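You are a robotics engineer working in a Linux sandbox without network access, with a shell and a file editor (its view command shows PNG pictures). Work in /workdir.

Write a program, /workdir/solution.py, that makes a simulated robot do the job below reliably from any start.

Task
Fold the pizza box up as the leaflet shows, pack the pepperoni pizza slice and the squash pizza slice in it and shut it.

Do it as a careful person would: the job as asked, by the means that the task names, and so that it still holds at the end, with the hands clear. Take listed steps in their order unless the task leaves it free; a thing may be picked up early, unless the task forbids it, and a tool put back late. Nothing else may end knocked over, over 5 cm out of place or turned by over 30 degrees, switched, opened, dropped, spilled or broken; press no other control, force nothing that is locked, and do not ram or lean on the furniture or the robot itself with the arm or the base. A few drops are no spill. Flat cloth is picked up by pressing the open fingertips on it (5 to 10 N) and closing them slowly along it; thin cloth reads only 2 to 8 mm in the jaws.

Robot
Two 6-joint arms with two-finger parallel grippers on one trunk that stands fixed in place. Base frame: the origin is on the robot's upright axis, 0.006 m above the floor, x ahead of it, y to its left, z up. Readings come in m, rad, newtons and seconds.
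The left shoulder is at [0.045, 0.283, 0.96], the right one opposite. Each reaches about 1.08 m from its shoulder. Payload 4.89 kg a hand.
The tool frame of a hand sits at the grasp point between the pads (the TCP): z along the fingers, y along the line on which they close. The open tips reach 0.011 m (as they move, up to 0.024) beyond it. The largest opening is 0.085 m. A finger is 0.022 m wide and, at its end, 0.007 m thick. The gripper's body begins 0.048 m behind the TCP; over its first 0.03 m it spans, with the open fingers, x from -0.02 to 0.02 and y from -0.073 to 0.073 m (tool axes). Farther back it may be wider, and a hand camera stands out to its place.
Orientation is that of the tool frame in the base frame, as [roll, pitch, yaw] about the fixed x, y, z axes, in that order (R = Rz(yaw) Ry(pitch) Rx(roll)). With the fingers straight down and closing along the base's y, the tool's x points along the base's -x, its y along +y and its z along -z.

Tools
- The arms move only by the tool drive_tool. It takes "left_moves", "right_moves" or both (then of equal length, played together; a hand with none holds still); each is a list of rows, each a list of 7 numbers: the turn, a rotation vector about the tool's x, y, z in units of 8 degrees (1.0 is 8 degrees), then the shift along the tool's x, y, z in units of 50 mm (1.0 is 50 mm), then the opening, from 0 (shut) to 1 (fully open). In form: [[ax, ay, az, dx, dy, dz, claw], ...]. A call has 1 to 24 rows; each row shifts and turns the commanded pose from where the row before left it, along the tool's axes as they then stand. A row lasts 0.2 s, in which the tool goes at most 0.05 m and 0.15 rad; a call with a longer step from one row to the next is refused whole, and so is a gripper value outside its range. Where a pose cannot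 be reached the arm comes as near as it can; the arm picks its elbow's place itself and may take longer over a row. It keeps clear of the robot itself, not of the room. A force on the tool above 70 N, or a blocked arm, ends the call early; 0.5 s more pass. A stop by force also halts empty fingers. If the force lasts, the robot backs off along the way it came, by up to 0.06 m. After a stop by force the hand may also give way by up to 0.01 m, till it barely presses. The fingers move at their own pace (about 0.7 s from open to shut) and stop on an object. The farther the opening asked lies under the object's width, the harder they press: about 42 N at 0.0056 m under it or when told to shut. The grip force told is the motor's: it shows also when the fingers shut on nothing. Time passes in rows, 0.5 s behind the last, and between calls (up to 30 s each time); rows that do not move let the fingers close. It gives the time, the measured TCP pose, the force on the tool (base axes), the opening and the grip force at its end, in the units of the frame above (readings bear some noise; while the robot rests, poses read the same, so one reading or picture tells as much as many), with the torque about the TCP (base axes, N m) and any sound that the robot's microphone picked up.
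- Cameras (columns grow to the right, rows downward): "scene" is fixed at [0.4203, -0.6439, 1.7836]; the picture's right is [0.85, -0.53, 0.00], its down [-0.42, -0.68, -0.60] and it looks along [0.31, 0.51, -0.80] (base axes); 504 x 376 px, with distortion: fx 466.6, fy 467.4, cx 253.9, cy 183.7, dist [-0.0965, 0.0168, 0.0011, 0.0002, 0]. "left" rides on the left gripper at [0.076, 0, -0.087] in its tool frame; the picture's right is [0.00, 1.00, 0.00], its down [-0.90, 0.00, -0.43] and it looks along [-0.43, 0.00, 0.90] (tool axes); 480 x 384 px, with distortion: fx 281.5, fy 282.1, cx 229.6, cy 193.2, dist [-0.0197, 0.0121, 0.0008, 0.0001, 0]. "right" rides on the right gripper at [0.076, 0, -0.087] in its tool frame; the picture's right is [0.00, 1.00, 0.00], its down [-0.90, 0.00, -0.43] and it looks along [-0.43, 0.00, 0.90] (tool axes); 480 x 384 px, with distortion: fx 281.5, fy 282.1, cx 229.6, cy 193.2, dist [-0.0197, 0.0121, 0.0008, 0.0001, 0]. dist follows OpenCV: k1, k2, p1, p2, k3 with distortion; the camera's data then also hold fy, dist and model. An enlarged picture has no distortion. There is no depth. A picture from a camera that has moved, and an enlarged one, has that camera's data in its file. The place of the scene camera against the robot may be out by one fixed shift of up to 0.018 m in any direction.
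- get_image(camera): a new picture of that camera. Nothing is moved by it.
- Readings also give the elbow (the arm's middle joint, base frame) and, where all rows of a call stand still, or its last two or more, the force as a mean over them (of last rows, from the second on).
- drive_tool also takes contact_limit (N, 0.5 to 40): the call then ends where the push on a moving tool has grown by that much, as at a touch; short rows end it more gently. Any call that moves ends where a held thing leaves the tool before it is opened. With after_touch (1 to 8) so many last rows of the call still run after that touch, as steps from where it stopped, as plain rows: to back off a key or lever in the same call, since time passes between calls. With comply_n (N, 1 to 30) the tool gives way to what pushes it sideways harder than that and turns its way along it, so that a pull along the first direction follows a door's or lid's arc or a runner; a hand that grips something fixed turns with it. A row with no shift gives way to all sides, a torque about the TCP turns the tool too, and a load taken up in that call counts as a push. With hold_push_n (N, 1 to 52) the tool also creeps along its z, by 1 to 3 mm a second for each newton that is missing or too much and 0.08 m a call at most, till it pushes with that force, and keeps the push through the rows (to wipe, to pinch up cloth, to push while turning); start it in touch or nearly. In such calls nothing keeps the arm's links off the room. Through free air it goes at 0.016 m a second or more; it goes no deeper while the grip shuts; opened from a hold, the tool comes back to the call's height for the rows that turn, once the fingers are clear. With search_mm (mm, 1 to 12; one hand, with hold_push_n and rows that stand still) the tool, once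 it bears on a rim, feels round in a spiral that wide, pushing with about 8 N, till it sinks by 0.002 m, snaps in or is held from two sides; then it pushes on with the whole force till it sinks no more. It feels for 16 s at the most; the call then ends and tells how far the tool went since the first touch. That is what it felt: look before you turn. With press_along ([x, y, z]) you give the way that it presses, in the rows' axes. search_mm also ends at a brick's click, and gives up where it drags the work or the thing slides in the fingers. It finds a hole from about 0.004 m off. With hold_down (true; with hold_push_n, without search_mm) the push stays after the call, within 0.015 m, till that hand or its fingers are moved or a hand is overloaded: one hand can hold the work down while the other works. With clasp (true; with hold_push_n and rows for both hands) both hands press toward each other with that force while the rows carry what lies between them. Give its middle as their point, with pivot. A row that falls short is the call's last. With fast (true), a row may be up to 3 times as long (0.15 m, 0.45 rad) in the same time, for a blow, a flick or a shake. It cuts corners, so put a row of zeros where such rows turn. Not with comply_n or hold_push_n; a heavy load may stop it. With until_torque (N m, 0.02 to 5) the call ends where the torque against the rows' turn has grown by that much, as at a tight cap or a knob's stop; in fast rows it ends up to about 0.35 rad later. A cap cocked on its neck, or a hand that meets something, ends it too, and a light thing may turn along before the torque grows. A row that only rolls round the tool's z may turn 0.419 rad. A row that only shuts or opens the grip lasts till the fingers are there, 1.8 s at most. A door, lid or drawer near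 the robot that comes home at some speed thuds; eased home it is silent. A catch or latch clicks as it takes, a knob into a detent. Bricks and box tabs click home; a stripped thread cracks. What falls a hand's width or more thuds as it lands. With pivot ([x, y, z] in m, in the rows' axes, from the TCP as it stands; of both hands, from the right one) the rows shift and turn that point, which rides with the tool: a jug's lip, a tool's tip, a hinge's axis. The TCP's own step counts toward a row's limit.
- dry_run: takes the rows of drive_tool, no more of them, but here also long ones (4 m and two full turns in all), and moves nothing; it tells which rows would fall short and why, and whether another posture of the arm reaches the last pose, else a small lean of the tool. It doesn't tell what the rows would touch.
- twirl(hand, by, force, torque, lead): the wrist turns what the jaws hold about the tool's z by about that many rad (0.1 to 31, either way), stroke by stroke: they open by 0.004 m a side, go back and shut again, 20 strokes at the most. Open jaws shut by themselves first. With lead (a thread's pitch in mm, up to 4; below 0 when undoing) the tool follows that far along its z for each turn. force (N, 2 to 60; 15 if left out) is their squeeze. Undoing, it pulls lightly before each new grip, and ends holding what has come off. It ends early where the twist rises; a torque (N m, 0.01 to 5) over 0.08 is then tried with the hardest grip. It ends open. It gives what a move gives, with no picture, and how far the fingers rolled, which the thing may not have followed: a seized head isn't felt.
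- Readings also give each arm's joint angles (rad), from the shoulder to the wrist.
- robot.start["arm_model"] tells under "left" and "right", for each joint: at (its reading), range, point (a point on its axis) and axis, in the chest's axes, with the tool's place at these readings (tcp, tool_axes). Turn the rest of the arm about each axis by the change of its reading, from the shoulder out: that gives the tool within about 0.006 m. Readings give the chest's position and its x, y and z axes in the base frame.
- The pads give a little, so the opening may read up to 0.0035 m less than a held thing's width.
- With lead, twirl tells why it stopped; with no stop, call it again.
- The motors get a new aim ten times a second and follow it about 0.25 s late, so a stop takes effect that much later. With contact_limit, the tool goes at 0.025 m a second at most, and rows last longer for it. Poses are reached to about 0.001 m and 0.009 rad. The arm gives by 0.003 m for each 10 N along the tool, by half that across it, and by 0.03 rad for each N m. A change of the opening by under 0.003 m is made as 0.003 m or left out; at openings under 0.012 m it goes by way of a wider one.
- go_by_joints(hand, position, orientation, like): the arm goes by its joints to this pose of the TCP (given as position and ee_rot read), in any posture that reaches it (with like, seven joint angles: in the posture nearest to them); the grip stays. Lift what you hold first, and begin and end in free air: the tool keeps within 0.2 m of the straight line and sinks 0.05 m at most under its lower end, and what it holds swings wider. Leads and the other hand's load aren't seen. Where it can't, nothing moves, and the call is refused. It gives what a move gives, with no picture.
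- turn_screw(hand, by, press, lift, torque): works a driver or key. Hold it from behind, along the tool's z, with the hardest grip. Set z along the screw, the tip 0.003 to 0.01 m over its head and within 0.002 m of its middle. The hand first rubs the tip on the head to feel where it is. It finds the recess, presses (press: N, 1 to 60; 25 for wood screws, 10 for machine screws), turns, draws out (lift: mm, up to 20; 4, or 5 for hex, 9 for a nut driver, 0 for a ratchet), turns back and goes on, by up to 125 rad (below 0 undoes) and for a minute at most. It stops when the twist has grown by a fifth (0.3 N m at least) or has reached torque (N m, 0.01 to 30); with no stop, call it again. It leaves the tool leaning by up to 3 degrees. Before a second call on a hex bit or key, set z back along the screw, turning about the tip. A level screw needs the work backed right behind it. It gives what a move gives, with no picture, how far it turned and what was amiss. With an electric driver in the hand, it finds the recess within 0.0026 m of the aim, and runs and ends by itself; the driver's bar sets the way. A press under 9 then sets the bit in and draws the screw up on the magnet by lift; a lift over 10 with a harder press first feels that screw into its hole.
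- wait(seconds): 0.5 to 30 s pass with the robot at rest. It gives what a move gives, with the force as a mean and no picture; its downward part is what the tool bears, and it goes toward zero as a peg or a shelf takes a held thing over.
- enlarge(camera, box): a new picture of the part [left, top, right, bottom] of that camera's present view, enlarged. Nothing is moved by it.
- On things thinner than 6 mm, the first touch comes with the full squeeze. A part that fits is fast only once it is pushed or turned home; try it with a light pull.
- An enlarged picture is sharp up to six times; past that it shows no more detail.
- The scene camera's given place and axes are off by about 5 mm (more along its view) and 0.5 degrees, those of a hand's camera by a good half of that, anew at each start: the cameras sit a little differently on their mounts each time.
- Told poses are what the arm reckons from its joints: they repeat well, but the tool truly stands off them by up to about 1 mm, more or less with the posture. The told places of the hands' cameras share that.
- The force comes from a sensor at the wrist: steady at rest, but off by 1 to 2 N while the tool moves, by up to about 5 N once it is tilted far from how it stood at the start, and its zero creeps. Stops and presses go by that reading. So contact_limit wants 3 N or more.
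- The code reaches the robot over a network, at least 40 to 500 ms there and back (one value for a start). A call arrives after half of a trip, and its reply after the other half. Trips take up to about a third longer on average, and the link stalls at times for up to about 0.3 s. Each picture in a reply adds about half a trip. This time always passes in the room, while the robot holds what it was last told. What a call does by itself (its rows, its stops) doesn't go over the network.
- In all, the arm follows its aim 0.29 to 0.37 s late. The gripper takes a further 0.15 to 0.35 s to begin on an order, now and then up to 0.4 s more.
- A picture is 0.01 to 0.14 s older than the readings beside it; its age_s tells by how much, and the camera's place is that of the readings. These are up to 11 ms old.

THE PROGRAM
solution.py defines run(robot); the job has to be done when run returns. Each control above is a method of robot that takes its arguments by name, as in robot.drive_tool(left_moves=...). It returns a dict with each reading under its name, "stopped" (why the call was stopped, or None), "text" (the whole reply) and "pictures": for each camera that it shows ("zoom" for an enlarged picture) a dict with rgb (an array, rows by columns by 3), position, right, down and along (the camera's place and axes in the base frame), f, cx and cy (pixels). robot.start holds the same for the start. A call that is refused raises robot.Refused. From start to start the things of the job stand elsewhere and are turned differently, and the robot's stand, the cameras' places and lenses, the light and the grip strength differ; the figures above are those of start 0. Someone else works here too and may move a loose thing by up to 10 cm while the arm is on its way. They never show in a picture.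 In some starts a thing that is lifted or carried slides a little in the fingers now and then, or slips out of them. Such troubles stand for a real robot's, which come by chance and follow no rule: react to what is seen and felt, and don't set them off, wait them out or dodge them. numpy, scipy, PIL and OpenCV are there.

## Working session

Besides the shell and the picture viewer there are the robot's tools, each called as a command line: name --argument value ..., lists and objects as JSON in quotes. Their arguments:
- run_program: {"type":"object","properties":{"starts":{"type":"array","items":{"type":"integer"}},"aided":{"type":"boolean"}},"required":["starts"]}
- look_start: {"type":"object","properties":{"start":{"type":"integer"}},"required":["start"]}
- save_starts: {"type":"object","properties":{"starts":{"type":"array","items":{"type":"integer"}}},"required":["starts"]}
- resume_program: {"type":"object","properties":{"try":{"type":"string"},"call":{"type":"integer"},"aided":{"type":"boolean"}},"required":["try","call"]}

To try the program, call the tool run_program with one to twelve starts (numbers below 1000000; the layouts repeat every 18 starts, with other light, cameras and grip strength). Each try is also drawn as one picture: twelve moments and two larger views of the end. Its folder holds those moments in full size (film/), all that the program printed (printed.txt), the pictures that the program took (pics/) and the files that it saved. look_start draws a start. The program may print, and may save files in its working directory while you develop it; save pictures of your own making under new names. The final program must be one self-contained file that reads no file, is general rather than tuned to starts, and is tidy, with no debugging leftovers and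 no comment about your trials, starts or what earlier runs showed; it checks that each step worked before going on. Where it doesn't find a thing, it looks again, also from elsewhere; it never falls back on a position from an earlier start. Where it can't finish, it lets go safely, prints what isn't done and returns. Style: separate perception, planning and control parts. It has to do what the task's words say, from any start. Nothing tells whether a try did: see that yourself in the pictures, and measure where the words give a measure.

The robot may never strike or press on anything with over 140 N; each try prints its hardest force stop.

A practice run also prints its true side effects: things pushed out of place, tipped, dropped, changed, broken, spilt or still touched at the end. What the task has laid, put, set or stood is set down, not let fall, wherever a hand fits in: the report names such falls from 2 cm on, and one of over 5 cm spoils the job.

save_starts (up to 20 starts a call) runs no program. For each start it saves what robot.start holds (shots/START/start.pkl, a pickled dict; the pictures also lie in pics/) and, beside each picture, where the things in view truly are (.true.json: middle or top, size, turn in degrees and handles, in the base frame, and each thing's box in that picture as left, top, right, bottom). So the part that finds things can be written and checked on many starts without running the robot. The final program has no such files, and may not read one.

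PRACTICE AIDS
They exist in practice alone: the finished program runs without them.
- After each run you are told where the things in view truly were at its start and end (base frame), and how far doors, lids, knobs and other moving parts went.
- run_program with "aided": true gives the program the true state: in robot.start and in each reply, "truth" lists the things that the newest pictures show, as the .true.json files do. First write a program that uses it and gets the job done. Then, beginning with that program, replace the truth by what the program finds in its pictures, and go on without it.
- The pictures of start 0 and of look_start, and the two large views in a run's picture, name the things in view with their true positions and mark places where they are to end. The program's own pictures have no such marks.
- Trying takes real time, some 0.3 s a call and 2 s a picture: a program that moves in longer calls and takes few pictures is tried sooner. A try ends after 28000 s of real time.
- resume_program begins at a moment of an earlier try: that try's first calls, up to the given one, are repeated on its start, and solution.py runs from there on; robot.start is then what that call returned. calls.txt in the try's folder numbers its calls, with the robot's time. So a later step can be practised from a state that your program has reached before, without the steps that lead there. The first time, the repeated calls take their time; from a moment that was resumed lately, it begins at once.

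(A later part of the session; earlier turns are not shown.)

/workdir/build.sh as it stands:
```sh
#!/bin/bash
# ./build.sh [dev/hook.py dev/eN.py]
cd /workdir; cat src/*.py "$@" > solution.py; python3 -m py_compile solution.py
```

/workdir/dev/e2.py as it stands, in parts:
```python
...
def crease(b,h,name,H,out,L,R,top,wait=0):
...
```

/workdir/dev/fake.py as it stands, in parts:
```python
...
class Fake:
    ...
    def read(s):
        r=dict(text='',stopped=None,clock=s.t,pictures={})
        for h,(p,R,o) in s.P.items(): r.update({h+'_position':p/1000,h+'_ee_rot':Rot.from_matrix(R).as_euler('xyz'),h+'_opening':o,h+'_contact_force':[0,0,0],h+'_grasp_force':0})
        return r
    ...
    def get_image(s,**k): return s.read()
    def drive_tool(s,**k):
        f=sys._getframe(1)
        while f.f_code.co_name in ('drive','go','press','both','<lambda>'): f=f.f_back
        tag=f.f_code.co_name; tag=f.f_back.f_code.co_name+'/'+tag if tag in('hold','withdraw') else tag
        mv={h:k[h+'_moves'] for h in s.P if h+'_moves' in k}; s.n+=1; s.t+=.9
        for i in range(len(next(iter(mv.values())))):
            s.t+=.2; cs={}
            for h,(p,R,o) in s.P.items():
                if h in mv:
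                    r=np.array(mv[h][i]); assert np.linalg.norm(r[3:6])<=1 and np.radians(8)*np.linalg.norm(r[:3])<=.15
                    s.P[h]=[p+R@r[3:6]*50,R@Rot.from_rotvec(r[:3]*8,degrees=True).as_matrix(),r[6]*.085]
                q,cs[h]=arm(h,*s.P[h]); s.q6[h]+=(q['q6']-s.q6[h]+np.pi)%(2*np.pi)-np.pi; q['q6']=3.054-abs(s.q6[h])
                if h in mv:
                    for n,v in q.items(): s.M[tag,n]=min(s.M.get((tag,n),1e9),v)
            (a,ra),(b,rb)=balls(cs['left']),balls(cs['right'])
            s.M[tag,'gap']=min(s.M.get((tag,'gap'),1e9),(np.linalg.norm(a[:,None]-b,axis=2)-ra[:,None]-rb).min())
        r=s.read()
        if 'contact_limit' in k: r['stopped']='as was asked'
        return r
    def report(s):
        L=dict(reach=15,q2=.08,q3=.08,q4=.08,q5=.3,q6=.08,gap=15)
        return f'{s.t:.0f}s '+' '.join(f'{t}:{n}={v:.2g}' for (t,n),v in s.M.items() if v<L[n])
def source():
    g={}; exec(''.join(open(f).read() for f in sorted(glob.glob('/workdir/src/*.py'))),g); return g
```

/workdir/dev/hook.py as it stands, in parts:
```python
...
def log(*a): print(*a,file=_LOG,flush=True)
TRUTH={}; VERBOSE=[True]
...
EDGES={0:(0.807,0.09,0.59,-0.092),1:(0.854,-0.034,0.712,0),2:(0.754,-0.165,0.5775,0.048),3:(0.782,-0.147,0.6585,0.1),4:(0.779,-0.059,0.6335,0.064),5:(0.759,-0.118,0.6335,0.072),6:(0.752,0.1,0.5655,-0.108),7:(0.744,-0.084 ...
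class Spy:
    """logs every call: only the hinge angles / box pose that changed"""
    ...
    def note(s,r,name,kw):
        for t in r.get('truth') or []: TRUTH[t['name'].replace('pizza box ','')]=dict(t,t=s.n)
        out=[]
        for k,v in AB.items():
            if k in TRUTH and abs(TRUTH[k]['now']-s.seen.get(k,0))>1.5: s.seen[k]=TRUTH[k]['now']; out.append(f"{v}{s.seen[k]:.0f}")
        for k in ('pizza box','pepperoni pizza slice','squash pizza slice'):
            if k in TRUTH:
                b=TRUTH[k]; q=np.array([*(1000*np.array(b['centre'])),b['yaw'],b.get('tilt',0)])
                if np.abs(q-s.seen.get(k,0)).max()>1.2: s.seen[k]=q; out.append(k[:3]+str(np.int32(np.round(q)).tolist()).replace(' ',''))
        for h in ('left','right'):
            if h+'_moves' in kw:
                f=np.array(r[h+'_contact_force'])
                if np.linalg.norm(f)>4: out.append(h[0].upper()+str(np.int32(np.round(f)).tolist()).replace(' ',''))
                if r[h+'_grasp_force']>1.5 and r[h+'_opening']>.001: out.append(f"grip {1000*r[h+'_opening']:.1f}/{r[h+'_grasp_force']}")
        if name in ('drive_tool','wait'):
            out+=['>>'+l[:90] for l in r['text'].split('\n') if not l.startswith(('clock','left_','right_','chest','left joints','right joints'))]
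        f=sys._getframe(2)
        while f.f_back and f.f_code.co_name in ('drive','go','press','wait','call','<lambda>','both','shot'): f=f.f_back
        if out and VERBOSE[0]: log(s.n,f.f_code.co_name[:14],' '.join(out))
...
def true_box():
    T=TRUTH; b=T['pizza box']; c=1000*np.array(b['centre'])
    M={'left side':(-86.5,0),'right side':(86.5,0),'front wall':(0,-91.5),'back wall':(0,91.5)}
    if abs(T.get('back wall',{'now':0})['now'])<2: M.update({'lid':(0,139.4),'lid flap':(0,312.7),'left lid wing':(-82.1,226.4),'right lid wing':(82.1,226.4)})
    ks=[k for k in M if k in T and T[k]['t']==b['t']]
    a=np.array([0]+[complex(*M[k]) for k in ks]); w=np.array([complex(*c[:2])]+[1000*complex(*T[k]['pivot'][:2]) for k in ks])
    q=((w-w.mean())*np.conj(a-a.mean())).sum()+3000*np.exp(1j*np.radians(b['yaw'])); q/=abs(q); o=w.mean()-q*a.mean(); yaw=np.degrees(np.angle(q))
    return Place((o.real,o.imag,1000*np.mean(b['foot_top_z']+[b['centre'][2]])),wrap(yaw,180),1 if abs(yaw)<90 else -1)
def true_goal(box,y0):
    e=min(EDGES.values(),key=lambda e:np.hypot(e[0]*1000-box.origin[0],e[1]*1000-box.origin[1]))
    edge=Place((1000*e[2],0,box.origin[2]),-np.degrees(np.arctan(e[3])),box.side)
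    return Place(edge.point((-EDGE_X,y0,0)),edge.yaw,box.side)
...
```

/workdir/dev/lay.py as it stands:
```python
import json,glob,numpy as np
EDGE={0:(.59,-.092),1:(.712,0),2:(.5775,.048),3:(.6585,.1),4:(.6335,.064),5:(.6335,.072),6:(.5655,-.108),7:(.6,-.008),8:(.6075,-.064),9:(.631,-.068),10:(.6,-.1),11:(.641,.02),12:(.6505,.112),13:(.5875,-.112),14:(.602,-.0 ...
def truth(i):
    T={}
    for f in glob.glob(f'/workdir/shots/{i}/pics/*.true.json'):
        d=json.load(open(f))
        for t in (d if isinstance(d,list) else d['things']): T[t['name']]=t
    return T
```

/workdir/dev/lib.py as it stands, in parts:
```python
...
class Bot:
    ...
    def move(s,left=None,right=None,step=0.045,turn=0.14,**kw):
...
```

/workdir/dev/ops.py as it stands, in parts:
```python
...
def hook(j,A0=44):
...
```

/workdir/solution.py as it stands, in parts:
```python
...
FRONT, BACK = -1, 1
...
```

View /workdir/v/a.png

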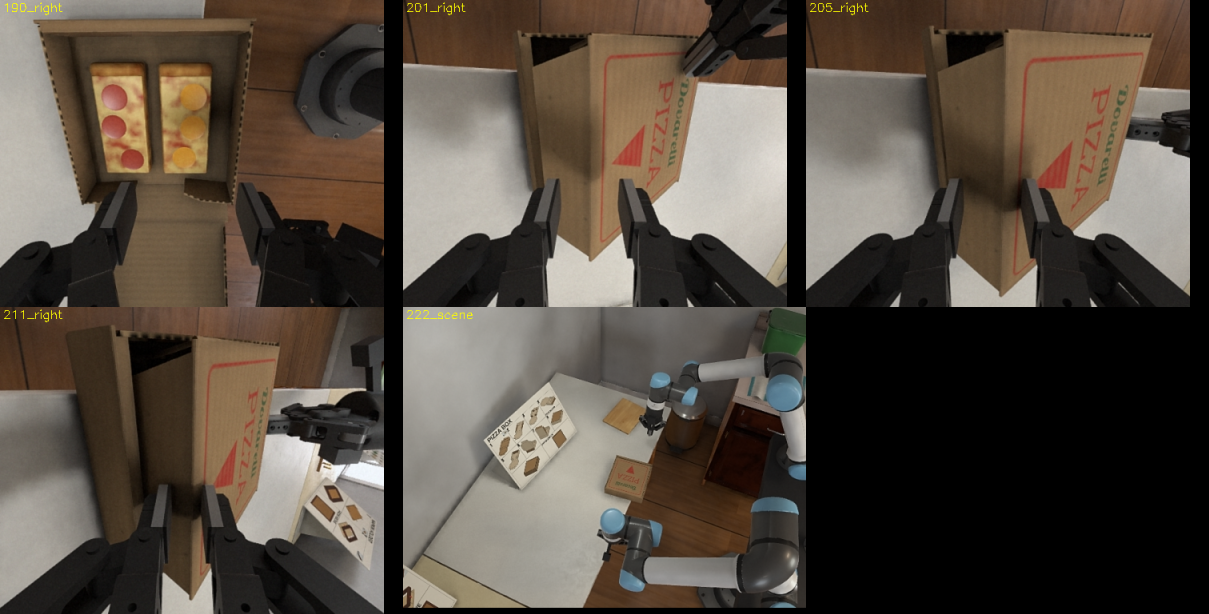

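```bash
cd /workdir
df -h /workdir | tail -1
cat > src/1_geometry.py <<'E'
"""Folds a pizza box, packs two slices in it and shuts it.

Flat card cannot be picked off a table, so the blank is first slid out over the table's near
edge, where a finger gets under its flaps. Card springs back, so each crease is folded well
past a right angle and held there. Lengths are in mm, angles in degrees, forces in N.
"""
from collections import namedtuple

import cv2
import numpy as np
from scipy import ndimage
from scipy.optimize import least_squares
from scipy.spatial.transform import Rotation

# ======================================================================== geometry

X, Y, Z = np.eye(3)
Pose = namedtuple("Pose", "p R gap")  # TCP, tool axes, opening of the jaws

MAX_GAP = 85.0
TIP = 24.0  # shut fingertips beyond the TCP
PAD_HALF = 11.0  # half a finger's width
TIP_RADIUS = 12.5  # the shut fingers, seen along the tool's x, are a rod with a round end


def vec(*v):
    return np.array(v, float)


def unit(v):
    return np.asarray(v, float) / np.linalg.norm(v)


def sin(a):
    return np.sin(np.radians(a))


def cos(a):
    return np.cos(np.radians(a))


def heading(v):
    return float(np.degrees(np.arctan2(v[1], v[0])))


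def wrap(a, period=360.0):
    return (a + period / 2) % period - period / 2


def rot(axis, angle):
    return Rotation.from_rotvec(unit(axis) * np.radians(angle)).as_matrix()


def tool(fingers, camera):
    """Tool axes with the fingers along one direction and the camera toward another."""
    z = unit(fingers)
    x = unit(camera - z * (camera @ z))
    return np.column_stack([x, np.cross(z, x), z])


def tip_reach(gap):
    """How far the fingertips stand beyond the TCP at this opening."""
    return TIP - 0.8 * (57 - np.sqrt(57 ** 2 - (gap / 2 - 2.7) ** 2))


def tip_on(point, R, gap=0.0):
    """The pose that puts the lowest part of the fingertips on a point."""
    down = np.sign(np.round(R.T @ -Z, 3))
    return Pose(point - R @ vec(PAD_HALF * down[0], (6.5 + gap / 2) * down[1], tip_reach(gap)), R, gap)


def shifted(pose, by):
    return pose._replace(p=pose.p + by)


class Place:
    """A level frame in the room. With handed = -1 it is mirrored: its y runs to the right."""

    def __init__(self, origin, yaw, handed=1):
        self.origin, self.yaw, self.handed = np.array(origin, float), yaw, handed
        self.mirror = np.diag([1.0, handed, 1.0])
        self.axes = rot(Z, yaw) @ self.mirror

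    def point(self, p):
        return self.origin + np.asarray(p, float) @ self.axes.T

    def local(self, p):
        return (p - self.origin) @ self.axes

    def pose(self, pose):
        return Pose(self.point(pose.p), self.axes @ pose.R @ self.mirror, pose.gap)

    def local_pose(self, pose):
        return Pose(self.local(pose.p), self.axes.T @ pose.R @ self.mirror, pose.gap)

    def moved(self, dx=0.0, dy=0.0, dyaw=0.0, dz=0.0):
        return Place(self.origin + vec(dx, dy, dz), self.yaw + dyaw, self.handed)


# The box in its own frame: origin in the middle of the base, y toward the lid, x away from
# the robot. `side` is NEAR or FAR, `end` is FRONT or BACK.
NEAR, FAR = FRONT, BACK = -1, 1
CARD = 3.0
SIDE_X, SIDE_H = 86.5, 48.5
EAR_Y = 88.2
WALL_Y, WALL_H, WALL_TOP = 91.5, 48.0, 7.0
LID_Y, LID_L = WALL_Y + WALL_H, 173.3
FLAP_Y = LID_Y + LID_L
WING_X, WING_H = 82.1, 39.0

SIDE = {NEAR: "near side", FAR: "far side"}
WING = {NEAR: "near wing", FAR: "far wing"}
EAR = {(NEAR, FRONT): "near front ear", (FAR, FRONT): "far front ear",
       (NEAR, BACK): "near back ear", (FAR, BACK): "far back ear"}

Panel = namedtuple("Panel", "parent hinge axis outline")


def blank_panels():
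    """The panels of the flat blank, each after the one that it hangs on."""
    def across(parent, *half):
        outline = [(x, y, 0) for x, y in half] + [(-x, y, 0) for x, y in half[::-1]]
        return Panel(parent, half[0][1] * Y, np.sign(half[0][1]) * X, np.array(outline, float))

    def beside(parent, side, axis, *outline):
        points = np.array([(side * x, y, 0) for x, y in outline], float)
        return Panel(parent, points[0], axis, points)

    panels = {
        "base": across(None, (SIDE_X, -WALL_Y), (SIDE_X, WALL_Y)),
        "front wall": across("base", (85, -WALL_Y), (85, -LID_Y)),
        "wall top": across("front wall", (85, -LID_Y), (85, -LID_Y - WALL_TOP)),
        "inner wall": across("wall top", (84, -LID_Y - WALL_TOP), (81, -192)),
        "back wall": across("base", (85, WALL_Y), (85, LID_Y)),
        "lid": across("back wall", (WING_X, LID_Y), (WING_X, FLAP_Y)),
        "flap": across("lid", (75, FLAP_Y), (64, 351.5)),
    }
    for side in (NEAR, FAR):
        panels[SIDE[side]] = beside("base", side, -side * Y,
                                    (SIDE_X, -EAR_Y), (135, -EAR_Y), (135, EAR_Y), (SIDE_X, EAR_Y))
        panels[WING[side]] = beside("lid", side, -side * Y, (WING_X, 146), (97, 152), (106, 161),
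                                    (113, 174), (121, 190), (121, 290), (WING_X, 303))
        for end, tip in ((FRONT, 147), (BACK, 142)):
            outline = (89, EAR_Y), (133, EAR_Y), (133, tip - 20), (122, tip), (89, tip)
            panels[EAR[side, end]] = beside(SIDE[side], side, end * X, *[(x, end * y) for x, y in outline])
    return panels


PANELS = blank_panels()
E
cat > src/3_planning.py <<'E'

# ======================================================================== planning
# Poses and paths, mostly in the frame of the box. The FRONT hand is the one on the front
# wall's side, the BACK hand the one on the lid's side.

EDGE_X = -35.0  # where the table's edge runs under the box while it is folded
SLANT = 36.0  # how far fingers lean toward the robot to get under an overhanging flap
NOOK = {FRONT: vec(84.5, -156, 0), BACK: vec(75.5, 322, 0)}
SHOULDER = vec(60, -420, 960)  # of the right arm, on its first axis
PLUMB = tool(-Z, -X)


def upright(end, lean=0.0, slant=0.0):
    """Fingers down, camera to the hand's own end; the wrist leans that way and slants toward the robot."""
    return rot(Y, -slant) @ rot(X, -end * lean) @ tool(-Z, end * Y)


def overview(y):
    return Pose(vec(-20, y, 270), PLUMB, 0.0)


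def parked(end):
    return Pose(vec(-70, 80 + end * 290, 230), PLUMB, 0.0)


# ---- sliding the blank

def work_place(box, edge):
    """Along the table's edge, as near to where the blank lies as the reach of both arms allows."""
    along = max(edge.local(box.origin)[1], 0.8 * (edge.origin[0] - 700))
    return Place(edge.point((-EDGE_X, along, 0)), edge.yaw, box.handed)


def end_errors(box, goal):
    """How far each end of the blank has yet to go, away from the robot."""
    return {end: -goal.local(box.point(NOOK[end] * Y))[0] for end in (FRONT, BACK)}


def pushing_sides(errors):
    """From which side each end is pushed; a push at one end swings the other one back a little."""
    return {end: FAR if errors[end] + 0.2 * errors[-end] < 0 else NEAR for end in errors}


def pusher(side, end, clear=0.0):
    """A fingertip on the table, in the nook beside the inner wall or beside the lid's flap."""
    spot = NOOK[end] * (side, 1, 1) + vec(side * clear, end * clear, -CARD)
    return tip_on(spot, rot(Y, -30 if side == FAR else 5) @ PLUMB)


# ---- folding

def on_long_flap(hinge, length, angle, R):
    """Shut fingers bearing on the outside of a side or wing that stands at this angle."""
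    out = np.sign(hinge[0]) * X
    along, normal = out * cos(angle) + Z * sin(angle), out * sin(angle) - Z * cos(angle)
    shaft = unit(-R[:, 2] * (1, 0, 1))
    edge = hinge + length * along + CARD / 2 * normal
    if shaft @ normal > 0:
        centre = edge - 10 * along + TIP_RADIUS * normal
    else:
        centre = edge - 10 * shaft + TIP_RADIUS * (out * shaft[2] - Z * (shaft @ out))
    if hinge[0] > 0:
        centre[2] = max(centre[2], TIP_RADIUS + 3)
    return Pose(centre + PAD_HALF * abs(R[:, 0] @ shaft) * shaft - TIP_RADIUS * R[:, 2], R, 0.0)


def long_flap_path(hinge, length, angles):
    """A near flap is met from below, with the fingers slanted; they come upright on the way."""
    under = np.interp(angles, (45, 100), (hinge[0] < 0, 0))
    return [on_long_flap(hinge, length, a, upright(BACK, 20 * (1 - u), 10 * (hinge[0] < 0) + (SLANT - 10) * u))
            for a, u in zip(angles, under)]


def tilt_path(hinge, length, angles, end):
    """Fingers under the near edge swing the whole blank up about a far crease."""
    near = hinge * (-1, 1, 1)
    return [shifted(on_long_flap(near, length, a, upright(end, 0, SLANT + 4)), hinge - near) for a in angles]


def on_end_panel(end, *links, start=WALL_Y):
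    """The outside of the last of a chain of panels, given as (length, angle of the crease before it)."""
    point, total = vec(0, end * start, 0), 0.0
    for length, angle in links:
        total += angle
        point = point + length * vec(0, end * cos(total), sin(total))
    return point + CARD / 2 * vec(0, end * sin(total), -cos(total))


def under_rim(end, rim):
    """Slanted fingers on whose back the near rim of a panel rests."""
    R = upright(end, 0, SLANT)
    tip = rim + 30 * R[:, 2] - TIP_RADIUS * vec(cos(SLANT), 0, sin(SLANT)) + end * 8 * Y
    return Pose(tip - TIP * R[:, 2], R, 0.0)


def over_rim(end, spot):
    """Slanted fingers whose tips bear on a panel that has passed the upright."""
    R = upright(end, 0, SLANT)
    return Pose(spot + vec(0, end * PAD_HALF, 3) - TIP * R[:, 2], R, 0.0)


def end_flap_path(hinge_y, half_width, radius, angles):
    """Swings an end wall or the lid's flap by its overhanging rim."""
    end = np.sign(hinge_y)
    rims = [on_end_panel(end, (radius, a), start=abs(hinge_y)) - half_width * X for a in angles]
    return [under_rim(end, rim) if a < 90 else over_rim(end, rim + 16 * X) for a, rim in zip(angles, rims)]


def ear_path(side, end, angles):
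    R, path = upright(end), []
    for a in angles:
        along, normal = vec(-side * sin(a), end * cos(a), 0), vec(side * cos(a), end * sin(a), 0)
        girth = max(abs(normal) @ vec(6.5, PAD_HALF, 0), abs(normal) @ vec(TIP_RADIUS, 7, 0))
        tip = vec(side * (SIDE_X + 4), end * EAR_Y, 22) + 36 * along + (girth + CARD / 2) * normal
        path.append(Pose(tip + TIP * Z, R, 0.0))
    return path


def astride(tip, lean, gap=None):
    """Jaws across the front of the box, placed by the inner fingertip; unless told, the outer one backs the wall."""
    R = rot(X, lean) @ PLUMB
    gap = (tip[1] + WALL_Y + 3.5) / cos(lean) if gap is None else gap
    return Pose(tip - R @ vec(0, gap / 2, tip_reach(gap)), R, gap)


def on_inner_wall(wall, top, inner, along):
    return on_end_panel(FRONT, (WALL_H, wall), (WALL_TOP, top), (along, inner))


def push_over_path():
    """The inner finger stands the front wall up and lays the inner wall over the ears."""
    stages = (45, 0, 0, 38), (70, 1, 1, 35), (88, 4, 2, 33), (90, 20, 12, 33), (90, 45, 12, 35)
    tips = [on_inner_wall(*stage) - 6 * Y for stage in stages] + [on_inner_wall(90, 70, 14, 35)]
    return [astride(tip, 35, 56) for tip in tips]


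def roll_in_path():
    """The jaws close and come upright as they swing the inner wall down, till its tabs meet the base."""
    stages = (15, 35, 33), (30, 35, 30), (45, 36, 25), (58, 38, 18), (66, 41, 8)
    return [astride(on_inner_wall(90, 90, inner, along), lean) for inner, along, lean in stages]


def on_front_wall(height, gap, inward=0.0):
    """Upright jaws over the finished front wall, with their tips at this height."""
    return Pose(vec(0, -EAR_Y + inward, height + TIP), PLUMB, gap)


# ---- shutting

def on_lid(slope, along):
    return on_end_panel(BACK, (WALL_H, 90), (along, 90 - slope))


def lid_path(slopes):
    return [over_rim(BACK, on_lid(slope, 62) - 55 * X) for slope in slopes]


def astride_flap(slope, lean, gap):
    """One finger on the lid by its front edge, the other before the flap."""
    return astride(on_lid(slope, LID_L - 13), lean, gap)


def against_end_wall(end, clear):
    """Shut fingers, leaning far out, that prop an end wall from without."""
    R = rot(X, -end * 50) @ PLUMB
    return Pose(vec(0, end * (WALL_Y + CARD / 2 + 4 + clear), 34) - TIP * R[:, 2], R, 0.0)


# ---- slices, in the base frame

SLICE_GRIP = 46.5  # the opening at which the soft slice is held with about 3 N


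def in_reach(pose):
    """Whether the right arm gets there with a little to spare."""
    wrist = pose.p - 242 * pose.R[:, 2] - SHOULDER
    return np.hypot(np.sqrt(wrist[:2] @ wrist[:2] - 134 ** 2) - 97, wrist[2]) < 808


def slice_grasp(place):
    """Jaws across the middle of a slice, leaning along it where the arm is short; None if out of reach."""
    along = place.axes[:, 0] * np.sign(place.axes[:, 0] @ vec(-1, -0.4, 0))
    homeward = along * np.sign(along @ (SHOULDER - place.origin))
    for lean in (0, 7, 14, 20):
        R = tool(-Z * cos(lean) - homeward * sin(lean), along)
        tip = place.origin + (4 + PAD_HALF / 2 * sin(lean)) * Z
        pose = Pose(tip - tip_reach(SLICE_GRIP) * R[:, 2], R, 78.0)
        if in_reach(shifted(pose, 50 * Z)):
            return pose
    return None


def rake_path(place):
    """Two fingertips behind a slice that lies too far off draw it toward the robot."""
    home = unit((SHOULDER - place.origin) * (1, 1, 0))
    axis = int(abs(home @ place.axes[:, 1]) > 0.5)
    way = place.axes[:, axis] * np.sign(home @ place.axes[:, axis])
    behind = place.origin - (SLICE_SIZE[axis] / 2 + 22) * way + 4 * Z
    poses = [tip_on(behind, tool(-Z * cos(lean) - way * sin(lean), way), SLICE_SIZE[1 - axis] / 2 - 5)
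             for lean in range(15, 65, 5)]
    start = next((pose for pose in poses if in_reach(shifted(pose, 40 * Z))), poses[-1])
    return [shifted(start, by) for by in (40 * Z, 0 * Z, 105 * way + 3 * Z, 100 * way + 60 * Z)]


def with_slice_at(grasp, place, goal):
    """The hand's pose once the slice that it took at one place is at another."""
    return goal.pose(place.local_pose(grasp))


def carry_path(grasp, place, box, berth):
    """Low over the table, up over the nearest wall and down into the box."""
    spin = wrap(heading(box.axes[:, 0]) - 90 - heading(grasp.R[:, 0]))

    def at(x, y, z, turned=1.0):
        return with_slice_at(grasp, place, Place(box.point((x, y, z)), place.yaw + turned * spin))

    x, y, z = box.local(place.origin)
    low, high = z + 12, WALL_H + 14
    if max(abs(x), abs(y)) < 175:
        way = [at(x, y, high, 0)]
    elif y < -175:
        way = [at(x, y, low, 0), at(60, -175, low), at(60, -170, high)]
    else:
        way = [at(x, y, low, 0), at(165, y, low, 0), at(160, 60, low), at(150, 40, high)]
    return way + [at(berth, 3, high), at(berth, 3, 14), at(berth, 3, 1)]
E
cat > src/4_control.py <<'E'

# ======================================================================== control


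class Trouble(Exception):
    """A step did not work."""


class Dropped(Trouble):
    """What a hand carried has left it."""


class Arms:
    """Moves the hands along paths of poses in the base frame and keeps their readings."""

    def __init__(self, robot):
        self.robot, self.reading, self.clicks = robot, robot.start, 0
        self.aim = {hand: self.measured(hand) for hand in ("left", "right")}

    def measured(self, hand):
        r = self.reading
        return Pose(1000 * np.array(r[hand + "_position"]),
                    Rotation.from_euler("xyz", r[hand + "_ee_rot"]).as_matrix(),
                    min(1000 * r[hand + "_opening"], MAX_GAP))

    def force(self, hand):
        return np.array(self.reading[hand + "_contact_force"])

    def grip(self, hand):
        return self.reading[hand + "_grasp_force"]

    def picture(self, hand):
        return self.robot.get_image(camera=hand)["pictures"][hand]

    def resync(self, hands):
        for hand in hands:
            self.aim[hand] = self.measured(hand)._replace(gap=self.aim[hand].gap)

    def wait(self, seconds):
        self.reading = self.robot.wait(seconds=seconds)

    def subdivide(self, paths, step):
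        """Cuts paths with equally many poses into steps that are short enough for one row."""
        steps, last = [], self.aim
        for poses in zip(*paths.values()):
            goal = dict(zip(paths, poses))
            turn = {h: Rotation.from_matrix(last[h].R.T @ goal[h].R).as_rotvec() for h in paths}
            count = int(max(max(np.linalg.norm(goal[h].p - last[h].p) / step,
                                np.linalg.norm(turn[h]) / 0.14) for h in paths)) + 1
            for t in np.arange(1, count + 1) / count:
                steps.append({h: Pose(last[h].p + t * (goal[h].p - last[h].p),
                                      last[h].R @ Rotation.from_rotvec(t * turn[h]).as_matrix(),
                                      goal[h].gap) for h in paths})
            last = goal
        return steps

    @staticmethod
    def row(a, b):
        turn = Rotation.from_matrix(a.R.T @ b.R).as_rotvec(degrees=True) / 8
        return [float(v) for v in (*turn, *(a.R.T @ (b.p - a.p) / 50), np.clip(b.gap / MAX_GAP, 0, 1))]

    def drive(self, paths, step=45.0, carrying=False, **options):
        """Follows the paths. Returns True where a touch that was asked for ended the move."""
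        steps = self.subdivide(paths, step)
        while steps:
            batch, steps = steps[:24], steps[24:]
            rows = {hand + "_moves": [self.row(a[hand], b[hand]) for a, b in zip([self.aim] + batch, batch)]
                    for hand in paths}
            self.reading = self.robot.drive_tool(**rows, **options)
            self.clicks += self.reading["text"].count("click")
            self.aim = {**self.aim, **batch[-1]}
            stopped = self.reading["stopped"]
            if stopped:
                self.resync(self.aim)
                if "left the tool" in stopped:
                    if carrying:
                        raise Dropped(stopped)
                    miss = [sum(np.linalg.norm(s[h].p - self.aim[h].p) for h in paths) for s in batch]
                    steps = batch[int(np.argmin(miss)):] + steps
                elif "as was asked" in stopped:
                    return True
                else:
                    raise Trouble(stopped)
            elif "out of reach" in self.reading["text"]:
                self.resync([h for h in paths if h + " hand out of reach" in self.reading["text"]])
                if any(np.linalg.norm(self.aim[h].p - batch[-1][h].p) > 3 for h in paths):
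                    raise Trouble("a pose is out of reach")
            elif "hold_push_n" in options:
                self.resync(paths)
        return False

    def press(self, hand, force, way=-Z, seconds=1.0):
        """A hand that nearly touches bears down, and keeps doing so till it is moved."""
        along = self.aim[hand].R.T @ unit(way)
        self.drive({hand: [self.aim[hand]] * round(5 * seconds)},
                   hold_push_n=force, hold_down=True, press_along=[float(v) for v in along])
E
cat > src/5_job.py <<'E'

# ======================================================================== the job

HANDS = ("left", "right")
PACKER = "right"
SET_TIME = 4.0  # seconds for which a fold is held, so that the crease takes
TRIES = 3


class Job:
    def __init__(self, robot):
        self.arms = Arms(robot)
        self.mounts = {hand: np.zeros(6) for hand in HANDS}
        self.box = self.edge = None
        self.folds = dict.fromkeys(PANELS, 0.0)

    # ---- moves in the frame of the box

    def hand(self, end):
        return "left" if end * self.box.handed > 0 else "right"

    def at(self, end):
        return self.box.local_pose(self.arms.aim[self.hand(end)])

    def truly_at(self, end):
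        return self.box.local_pose(self.arms.measured(self.hand(end)))

    def go(self, end, *poses, **options):
        return self.arms.drive({self.hand(end): [self.box.pose(p) for p in poses]}, **options)

    def hop(self, end, goal, height=110.0):
        """The way to a pose over the top of the box."""
        return [shifted(p, max(0.0, height - p.p[2]) * Z) for p in (self.at(end), goal)] + [goal]

    def hold(self, end, x, y, R, force=18.0):
        spot = tip_on(vec(x, y, CARD / 2), R)
        self.go(end, *self.hop(end, shifted(spot, 16 * Z)), *[shifted(spot, z * Z) for z in (9, 5, 3)])
        self.arms.press(self.hand(end), force, vec(-0.2, 0, -1))

    def park(self, end):
        self.go(end, *self.hop(end, parked(end)))

    def sink(self, end, goal):
        """Makes up for the give of the arm, till the fingers truly are as low as the goal."""
        for depth in np.arange(2, 17, 2):
            self.go(end, *[shifted(goal, -depth * Z)] * 3)
            if self.truly_at(end).p[2] < goal.p[2] + 0.5:
                break

    # ---- looking

    def view(self, hand):
        other = HANDS[hand == "left"]
        return View(self.arms.picture(hand), hand, self.mounts[hand], self.arms.measured(hand),
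                    self.arms.measured(other))

    def look(self, end, y, *creases):
        """Finds the box anew from above, with the angles of these creases."""
        self.go(end, *self.hop(end, overview(y)), overview(y))
        self.box, self.folds = track_box(self.view(self.hand(end)), self.box, self.folds, creases)

    def survey(self):
        """Finds the blank, the table's height and edge, and how the cameras sit on the hands."""
        spots = {"left": vec(630, 130, 1120), "right": vec(630, -270, 1120)}
        self.arms.drive({hand: [Pose(p, PLUMB, 0.0)] * 2 for hand, p in spots.items()})
        views = [self.view(hand) for hand in HANDS]
        self.box = find_box(views, self.folds)
        for end in (BACK, FRONT):
            self.park(-end)
            for pose in (overview(80 + end * 40), Pose(vec(0, 80 + end * 110, 210), upright(end), 0.0)):
                self.go(end, pose, pose)
                views.append(self.view(self.hand(end)))
        self.go(FRONT, Pose(vec(0, 0, TIP + 18), PLUMB, 0.0))
        self.arms.press(self.hand(FRONT), 8, seconds=3)
        self.box = self.box.moved(dz=self.truly_at(FRONT).p[2] - TIP - CARD / 2)
        self.box, self.mounts = calibrate(views, self.box, self.folds)
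        self.edge = find_table_edge(views, self.box)

    # ---- sliding

    def push(self, goal):
        """Fingertips gliding on the table push the blank by its two ends."""
        def both(poses, **options):
            self.arms.drive({self.hand(end): poses(sides[end], end) for end in sides}, **options)

        start, sides = self.box, pushing_sides(end_errors(self.box, goal))
        shift, turn = goal.origin - start.origin, goal.yaw - start.yaw
        way = [start.moved(t * shift[0], t * shift[1], t * turn) for t in np.linspace(0, 1, 5)]
        both(lambda side, end: [start.pose(p) for p in self.hop(end, shifted(pusher(side, end, 12), 14 * Z))])
        both(lambda side, end: [start.pose(shifted(pusher(side, end, 12), z * Z)) for z in (6, 2, 0, 0)]
             + [place.pose(pusher(side, end)) for place in way], step=10)
        both(lambda side, end: [goal.pose(shifted(pusher(side, end, 6), z * Z)) for z in (1, 50)])
        self.box = goal

    def slide_to_edge(self):
        goal = work_place(self.box, self.edge)
        for _ in range(6):
            self.look(FRONT, 40)
            if max(map(abs, end_errors(self.box, goal).values())) < 6 and abs(goal.local(self.box.origin)[1]) < 20:
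                return
            self.push(goal)
            self.park(BACK)
        raise Trouble("the blank does not come to the table's edge")

    # ---- folding

    def start_far_flap(self, presser, hinge, lift_y, width):
        """Pins a far flap to the table and tilts the blank, so that the flap stands up a little afterward."""
        self.park(-presser)
        R = rot(X, -presser * 15) @ rot(Z, presser * 25) @ tool(-Z, X)
        self.hold(presser, hinge[0] + 24, hinge[1], R, 20.0)
        up = tilt_path(vec(hinge[0], lift_y, 0), 2 * hinge[0] + width, np.linspace(-3, 60, 9), -presser)
        self.go(-presser, *self.hop(-presser, shifted(up[0], -25 * X)))
        self.go(-presser, *up, step=20)
        self.arms.wait(SET_TIME)
        self.go(-presser, *up[::-1], shifted(up[0], -25 * X), step=30)
        self.go(presser, shifted(self.at(presser), 20 * Z), step=4)
        self.park(BACK)

    def fold_long_flap(self, hinge, length, start, stop):
        side = np.sign(hinge[0])
        path = long_flap_path(hinge, length, np.linspace(start, stop, 13))
        self.go(BACK, *self.hop(BACK, shifted(path[0], side * 20 * X)))
        self.go(BACK, *path, step=14)
        self.sink(BACK, shifted(path[-1], vec(side * 2, 0, -3)))
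        self.arms.wait(SET_TIME)
        self.go(BACK, *long_flap_path(hinge, length, np.linspace(stop - 15, 75, 5)), step=20)

    def fold_sides(self):
        self.start_far_flap(FRONT, vec(SIDE_X, 0, 0), 30, SIDE_H)
        self.hold(FRONT, 0, -15, upright(FRONT, 35))
        self.look(BACK, 100, SIDE[FAR])
        for side in (NEAR, FAR):
            self.fold_long_flap(vec(side * SIDE_X, 20, 0), SIDE_H, self.folds[SIDE[side]] + side * 8, 160)
            self.look(BACK, 100, SIDE[side], EAR[side, FRONT], EAR[side, BACK])

    def fold_ear(self, side, end, stop):
        path = ear_path(side, end, np.linspace(-70, stop, 13))
        self.go(end, *self.hop(end, path[0], 90))
        self.go(end, *path, step=16)
        self.arms.wait(SET_TIME)
        self.go(end, *ear_path(side, end, np.linspace(stop - 20, 75, 4)))

    def nudge_sides(self, end, start, stop):
        """A finger moves each side from within or without, between these distances from the middle."""
        for side in (NEAR, FAR):
            a, b = (Pose(vec(side * x, end * 55, 32 + TIP), upright(end, 15), 0.0) for x in (start, stop))
            self.go(end, *self.hop(end, a, 95))
            self.go(end, b, b, b, a, step=12)

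    def fold_ears(self):
        self.nudge_sides(BACK, 55, 83)
        for side in (FAR, NEAR):
            self.fold_ear(side, BACK, 160)
        self.look(BACK, 100, EAR[NEAR, BACK], EAR[FAR, BACK])
        self.park(FRONT)
        self.hold(BACK, 0, 20, upright(BACK, 32))
        self.look(FRONT, -90)
        for side in (FAR, NEAR):
            self.fold_ear(side, FRONT, 147)
        self.look(FRONT, -90, EAR[NEAR, FRONT], EAR[FAR, FRONT])

    def swing_by_rim(self, end, path, height=110.0):
        self.go(end, *self.hop(end, shifted(path[0], -45 * X), height))
        self.go(end, *path, step=16)

    def raise_end_wall(self, end):
        path = end_flap_path(end * WALL_Y, 84, 62, np.linspace(-8, 86, 8))
        self.swing_by_rim(end, path)
        self.arms.wait(SET_TIME)
        self.go(end, *path[:2:-1], shifted(path[3], -45 * X))

    def roll_over(self):
        path = push_over_path()
        self.go(FRONT, *self.hop(FRONT, shifted(path[0], -25 * Y), 130))
        self.go(FRONT, *path, step=8)
        for pose in roll_in_path():
            self.go(FRONT, pose, pose)
        self.go(FRONT, *[on_front_wall(4, 14, 5)] * 4)
        for height, inward in ((4, 2), (5, 0), (8, 0), (11, 0)):
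            self.go(FRONT, *[on_front_wall(height, 0, inward)] * 4)
            if self.truly_at(FRONT).gap < 11.5:
                break
        self.go(FRONT, *[on_front_wall(3, 0)] * 2)
        self.go(FRONT, on_front_wall(4, 40))
        self.go(FRONT, on_front_wall(70, 40))

    def seat_tabs(self):
        self.go(FRONT, on_front_wall(70, 0))
        self.go(FRONT, on_front_wall(58, 0), on_front_wall(53, 0))
        self.arms.press(self.hand(FRONT), 32, seconds=1.4)

    def fold_front_wall(self):
        self.raise_end_wall(FRONT)
        self.nudge_sides(FRONT, 130, 97)
        self.look(FRONT, -90, "front wall", *SIDE.values())
        self.roll_over()
        self.seat_tabs()
        self.look(FRONT, -90, "front wall")

    def fold_wings(self):
        self.start_far_flap(BACK, vec(WING_X, 255, 0), 205, WING_H)
        self.hold(FRONT, 0, 185, upright(FRONT, 25))
        self.look(BACK, 310, WING[FAR])
        for side in (NEAR, FAR):
            self.fold_long_flap(vec(side * WING_X, 240, 0), WING_H, self.folds[WING[side]] + side * 8, 160)
            self.look(BACK, 310, WING[side])

    def fold_flap(self):
        self.park(BACK)
        self.hold(FRONT, 0, 255, upright(FRONT, 35), 22)
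        path = end_flap_path(FLAP_Y, 68, 28, np.linspace(-15, 140, 11))
        self.swing_by_rim(BACK, path)
        self.arms.wait(SET_TIME)
        self.go(BACK, path[-3], shifted(path[-3], 30 * Y))
        self.look(BACK, 340, "flap")

    def raise_back_wall(self):
        self.hold(FRONT, 0, -10, upright(FRONT, 20))
        self.raise_end_wall(BACK)
        self.go(BACK, Pose(vec(-170, 170, 230), upright(BACK), 0.0), shifted(parked(BACK), 40 * Z))
        self.look(FRONT, 0, "back wall")

    # ---- packing

    def spot(self, kind, pose, near=None):
        self.arms.drive({PACKER: [pose] * 2})
        return find_slice(self.view(PACKER), kind, self.box)

    def take(self, kind):
        place = self.spot(kind, Pose(vec(700, -350, self.box.origin[2] + 330), PLUMB, MAX_GAP))
        if slice_grasp(place) is None:
            path = rake_path(place)
            self.arms.drive({PACKER: path[:1]})
            self.arms.drive({PACKER: path[1:]}, step=10)
            return self.take(kind)
        for height in (110, 45):
            grasp = slice_grasp(place)
            place = self.spot(kind, shifted(grasp, height * Z + (height - 45) * 0.3 * unit(SHOULDER - grasp.p)))
        grasp = slice_grasp(place)
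        self.arms.drive({PACKER: [shifted(grasp, 30 * Z), grasp]}, step=8)
        self.arms.drive({PACKER: [grasp._replace(gap=56.0)] * 2})
        grasp = grasp._replace(gap=SLICE_GRIP)
        self.arms.drive({PACKER: [grasp] * 3})
        return place, grasp

    def pack(self, kind, berth):
        end = -self.box.handed
        self.park(-end)
        place, grasp = self.take(kind)
        path = carry_path(grasp, place, self.box, berth)
        self.arms.drive({PACKER: path[:1]}, step=6, carrying=True)
        self.view(PACKER)
        self.arms.drive({PACKER: path[1:-2]}, step=25, carrying=True)
        self.view(PACKER)
        self.arms.drive({PACKER: path[-2:]}, step=8)
        self.go(end, *[self.at(end)._replace(gap=58.0)] * 3)
        self.go(end, shifted(self.at(end), 60 * Z), step=15)
        self.look(end, 0)

    # ---- shutting

    def shut(self):
        self.park(BACK)
        self.look(FRONT, 0, "back wall")
        self.go(FRONT, *self.hop(FRONT, against_end_wall(FRONT, 25)), against_end_wall(FRONT, 6),
                against_end_wall(FRONT, 0))
        self.go(BACK, Pose(vec(-170, 170, 230), upright(BACK), 0.0))
        self.swing_by_rim(BACK, end_flap_path(WALL_Y, 84, 62, np.linspace(15, 86, 6)))
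        self.go(BACK, *lid_path((90, 70, 50, 35, 22)), step=12)
        clear = against_end_wall(FRONT, 40)
        self.go(FRONT, clear, shifted(clear, 110 * Z), shifted(astride_flap(19, 22, 34), 45 * Z))
        self.box, self.folds = track_box(self.view(self.hand(FRONT)), self.box, self.folds, ("lid",))
        self.go(FRONT, astride_flap(19, 22, 34), step=12)
        self.go(BACK, shifted(self.at(BACK), 40 * Z), *self.hop(BACK, against_end_wall(BACK, 30), 130))
        self.go(BACK, against_end_wall(BACK, 0), step=8)
        for stage in ((19, 35, 26), (19, 48, 19), (14, 48, 19), (8, 48, 19), (4, 22, 19), (0, 0, 19)):
            self.go(FRONT, *[astride_flap(*stage)] * 2, step=6)
        self.go(FRONT, on_front_wall(70, 0, 5))
        self.go(FRONT, on_front_wall(58, 0, 5), on_front_wall(53, 0, 5))
        self.arms.press(self.hand(FRONT), 18)
        self.go(BACK, *[against_end_wall(BACK, -4)] * 3, against_end_wall(BACK, 30), step=8)
        self.park(BACK)
        self.look(FRONT, -90, "lid")

    def push_back(self):
        a, b = (Pose(vec(x, 0, 15 + TIP), PLUMB, MAX_GAP) for x in (-125, -25))
        self.go(FRONT, *self.hop(FRONT, a))
        self.go(FRONT, b, shifted(b, -15 * X), step=8)
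        self.box = Place(self.box.point(74 * X), self.box.yaw, self.box.handed)
        self.look(FRONT, -90, "lid")


def run(robot):
    job = Job(robot)
    job.survey(); job.slide_to_edge(); job.fold_sides(); job.fold_ears(); job.fold_front_wall(); job.fold_wings()
    job.fold_flap(); job.raise_back_wall(); job.pack("pepperoni", 35); job.pack("squash", -33); job.shut(); job.push_back()
E
cat > src/2_perception.py <<'E'

# ======================================================================== perception

SLICE_SIZE = (125.0, 52.0)


class View:
    def __init__(self, picture, hand, mount, own, other):
        self.picture, self.hand, self.own, self.other = picture, hand, own, other
E
python3 - <<'E'
s=open('dev/hook.py').read()
a=s.index("def true_goal")
s=s[:a]+'''def true_state():
    box=true_box(); b=TRUTH['pizza box']
    if 'z' not in TRUTH: TRUTH['z']=box.origin[2]; TRUTH['start']=box
    box.origin[2]=TRUTH['z']; n,f=('left','right') if box.handed>0 else ('right','left'); folds={'base':0.0}
    for k in PANELS:
        if k!='base': folds[k]=TRUTH.get(k.replace('near',n).replace('far',f).replace('wing','lid wing').replace('flap','lid flap'),{'now':0})['now']
    return box,folds
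def true_edge():
    box=TRUTH['start']; e=min(EDGES.values(),key=lambda e:np.hypot(e[0]*1000-box.origin[0],e[1]*1000-box.origin[1]))
    return Place((1000*e[2],0,box.origin[2]),-np.degrees(np.arctan(e[3])),box.handed)
def true_slice(kind):
    t=TRUTH[kind+' pizza slice']; return Place(1000*vec(*t['centre'][:2],t['foot_top_z'][0]),t['yaw'])
import pickle
_view=Job.view; LOOKS=[]
def view(self,hand):
    A=self.arms; pic=A.picture(hand); A.picture=lambda h: pic
    try: v=_view(self,hand)
    finally: del A.picture
    f=sys._getframe(1); tag=[]
    while f.f_code.co_name!='run' and f.f_back: tag.append(f.f_code.co_name); f=f.f_back
    pl=lambda b: b and (b.origin.tolist(),float(b.yaw),b.handed)
    d=dict(n=A.robot.n,tag='/'.join(tag[::-1]),hand=hand,pic=dict(pic,rgb=cv2.imencode('.png',pic['rgb'])[1]),own=tuple(A.measured(hand)),other=tuple(A.measured(HANDS[hand=='left'])),box=pl(self.box),folds=dict(self.folds),mount=self.mounts[hand],creases=sys._getframe(1).f_locals.get('creases'))
    if 'pizza box' in TRUTH:
        b,fo=true_state(); d.update(tbox=pl(b),tfolds=fo,slices={k:TRUTH.get(k+' pizza slice') for k in ('pepperoni','squash')})
    with open('looks.pkl','ab') as o: pickle.dump(d,o)
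    return v
Job.view=view
_run=run
def run(robot):
    s=Spy(robot)
    if 'pizza box' in TRUTH: true_state()
    _run(s)
'''
open('dev/hook.py','w').write(s)
open('dev/aid.py','w').write('''
def track_box(view,box,folds,creases): return true_state()
def find_box(views,folds): return true_state()[0]
def calibrate(views,box,folds): log('touch z err',box.origin[2]-TRUTH['z']); return true_state()[0],{h:np.zeros(6) for h in HANDS}
def find_table_edge(views,box): return true_edge()
def find_slice(view,kind,box): return true_slice(kind)
''')
s=open('dev/fake.py').read()
s=s.replace("pictures={})","pictures={'left':0,'right':0})").replace("('drive','go','press','both','<lambda>')","('drive','go','press','both','<lambda>','spot','swing_by_rim')").replace("('hold','withdraw')","('hold','park','look','fold_long_flap','start_far_flap')")
open('dev/fake.py','w').write(s)
E
cat > dev/f.py <<'E'
import sys; sys.path.insert(0,'dev')
from fake import *
from lay import *
G=source(); globals().update(G)
for i in range(18):
    T=truth(i); b=T['pizza box']; h=1 if abs(b['yaw'])<90 else -1; B=Place(1000*np.array(b['centre']),wrap(b['yaw'],180),h); e=EDGE[i]
    S={k:Place(1000*vec(*T[k+' pizza slice']['centre'][:2],T[k+' pizza slice']['foot_top_z'][0]),T[k+' pizza slice']['yaw']) for k in ('pepperoni','squash')}
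    def rake(p,_r=rake_path):
        path=_r(p); p.origin[:2]+=(path[2].p-path[1].p)[:2]*.85; return path
    G.update(View=lambda *a:0,track_box=lambda v,b,f,c:(b,{k:20*(k in('far side','far wing')) for k in f}),find_box=lambda *a:B,calibrate=lambda *a:(B,{'left':0,'right':0}),find_table_edge=lambda *a:Place((1000*e[0],0,B.origin[2]),-np.degrees(np.arctan(e[1])),h),find_slice=lambda v,k,b:S[k],rake_path=rake)
    f=Fake(); run(f); print(i,f.report())
E
python3 dev/f.py
```

```text
/dev/vda        252G  1.6G   80G   2% /
0 512s survey:reach=-27 slide_to_edge/look:reach=-27 push:reach=-27
1 512s survey:reach=4.9 slide_to_edge/look:reach=8.3 push:reach=8.3
2 511s 
3 514s survey:reach=12
4 513s 
5 509s 
6 512s survey:reach=-0.092 slide_to_edge/look:reach=-0.092 push:reach=-0.092 fold_wings/fold_long_flap:q3=0.034 fold_flap:q3=-0.018
7 510s 
8 511s 
9 511s 
10 517s survey:reach=-43 slide_to_edge/look:reach=-43 push:reach=-43
11 514s 
12 513s survey/park:reach=11
13 513s survey:reach=-17 slide_to_edge/look:reach=-17 push:reach=-17
14 510s 
15 510s 
16 530s survey:reach=-63 slide_to_edge/look:reach=-63 push:reach=-63 take:reach=-0.8
17 522s 
```

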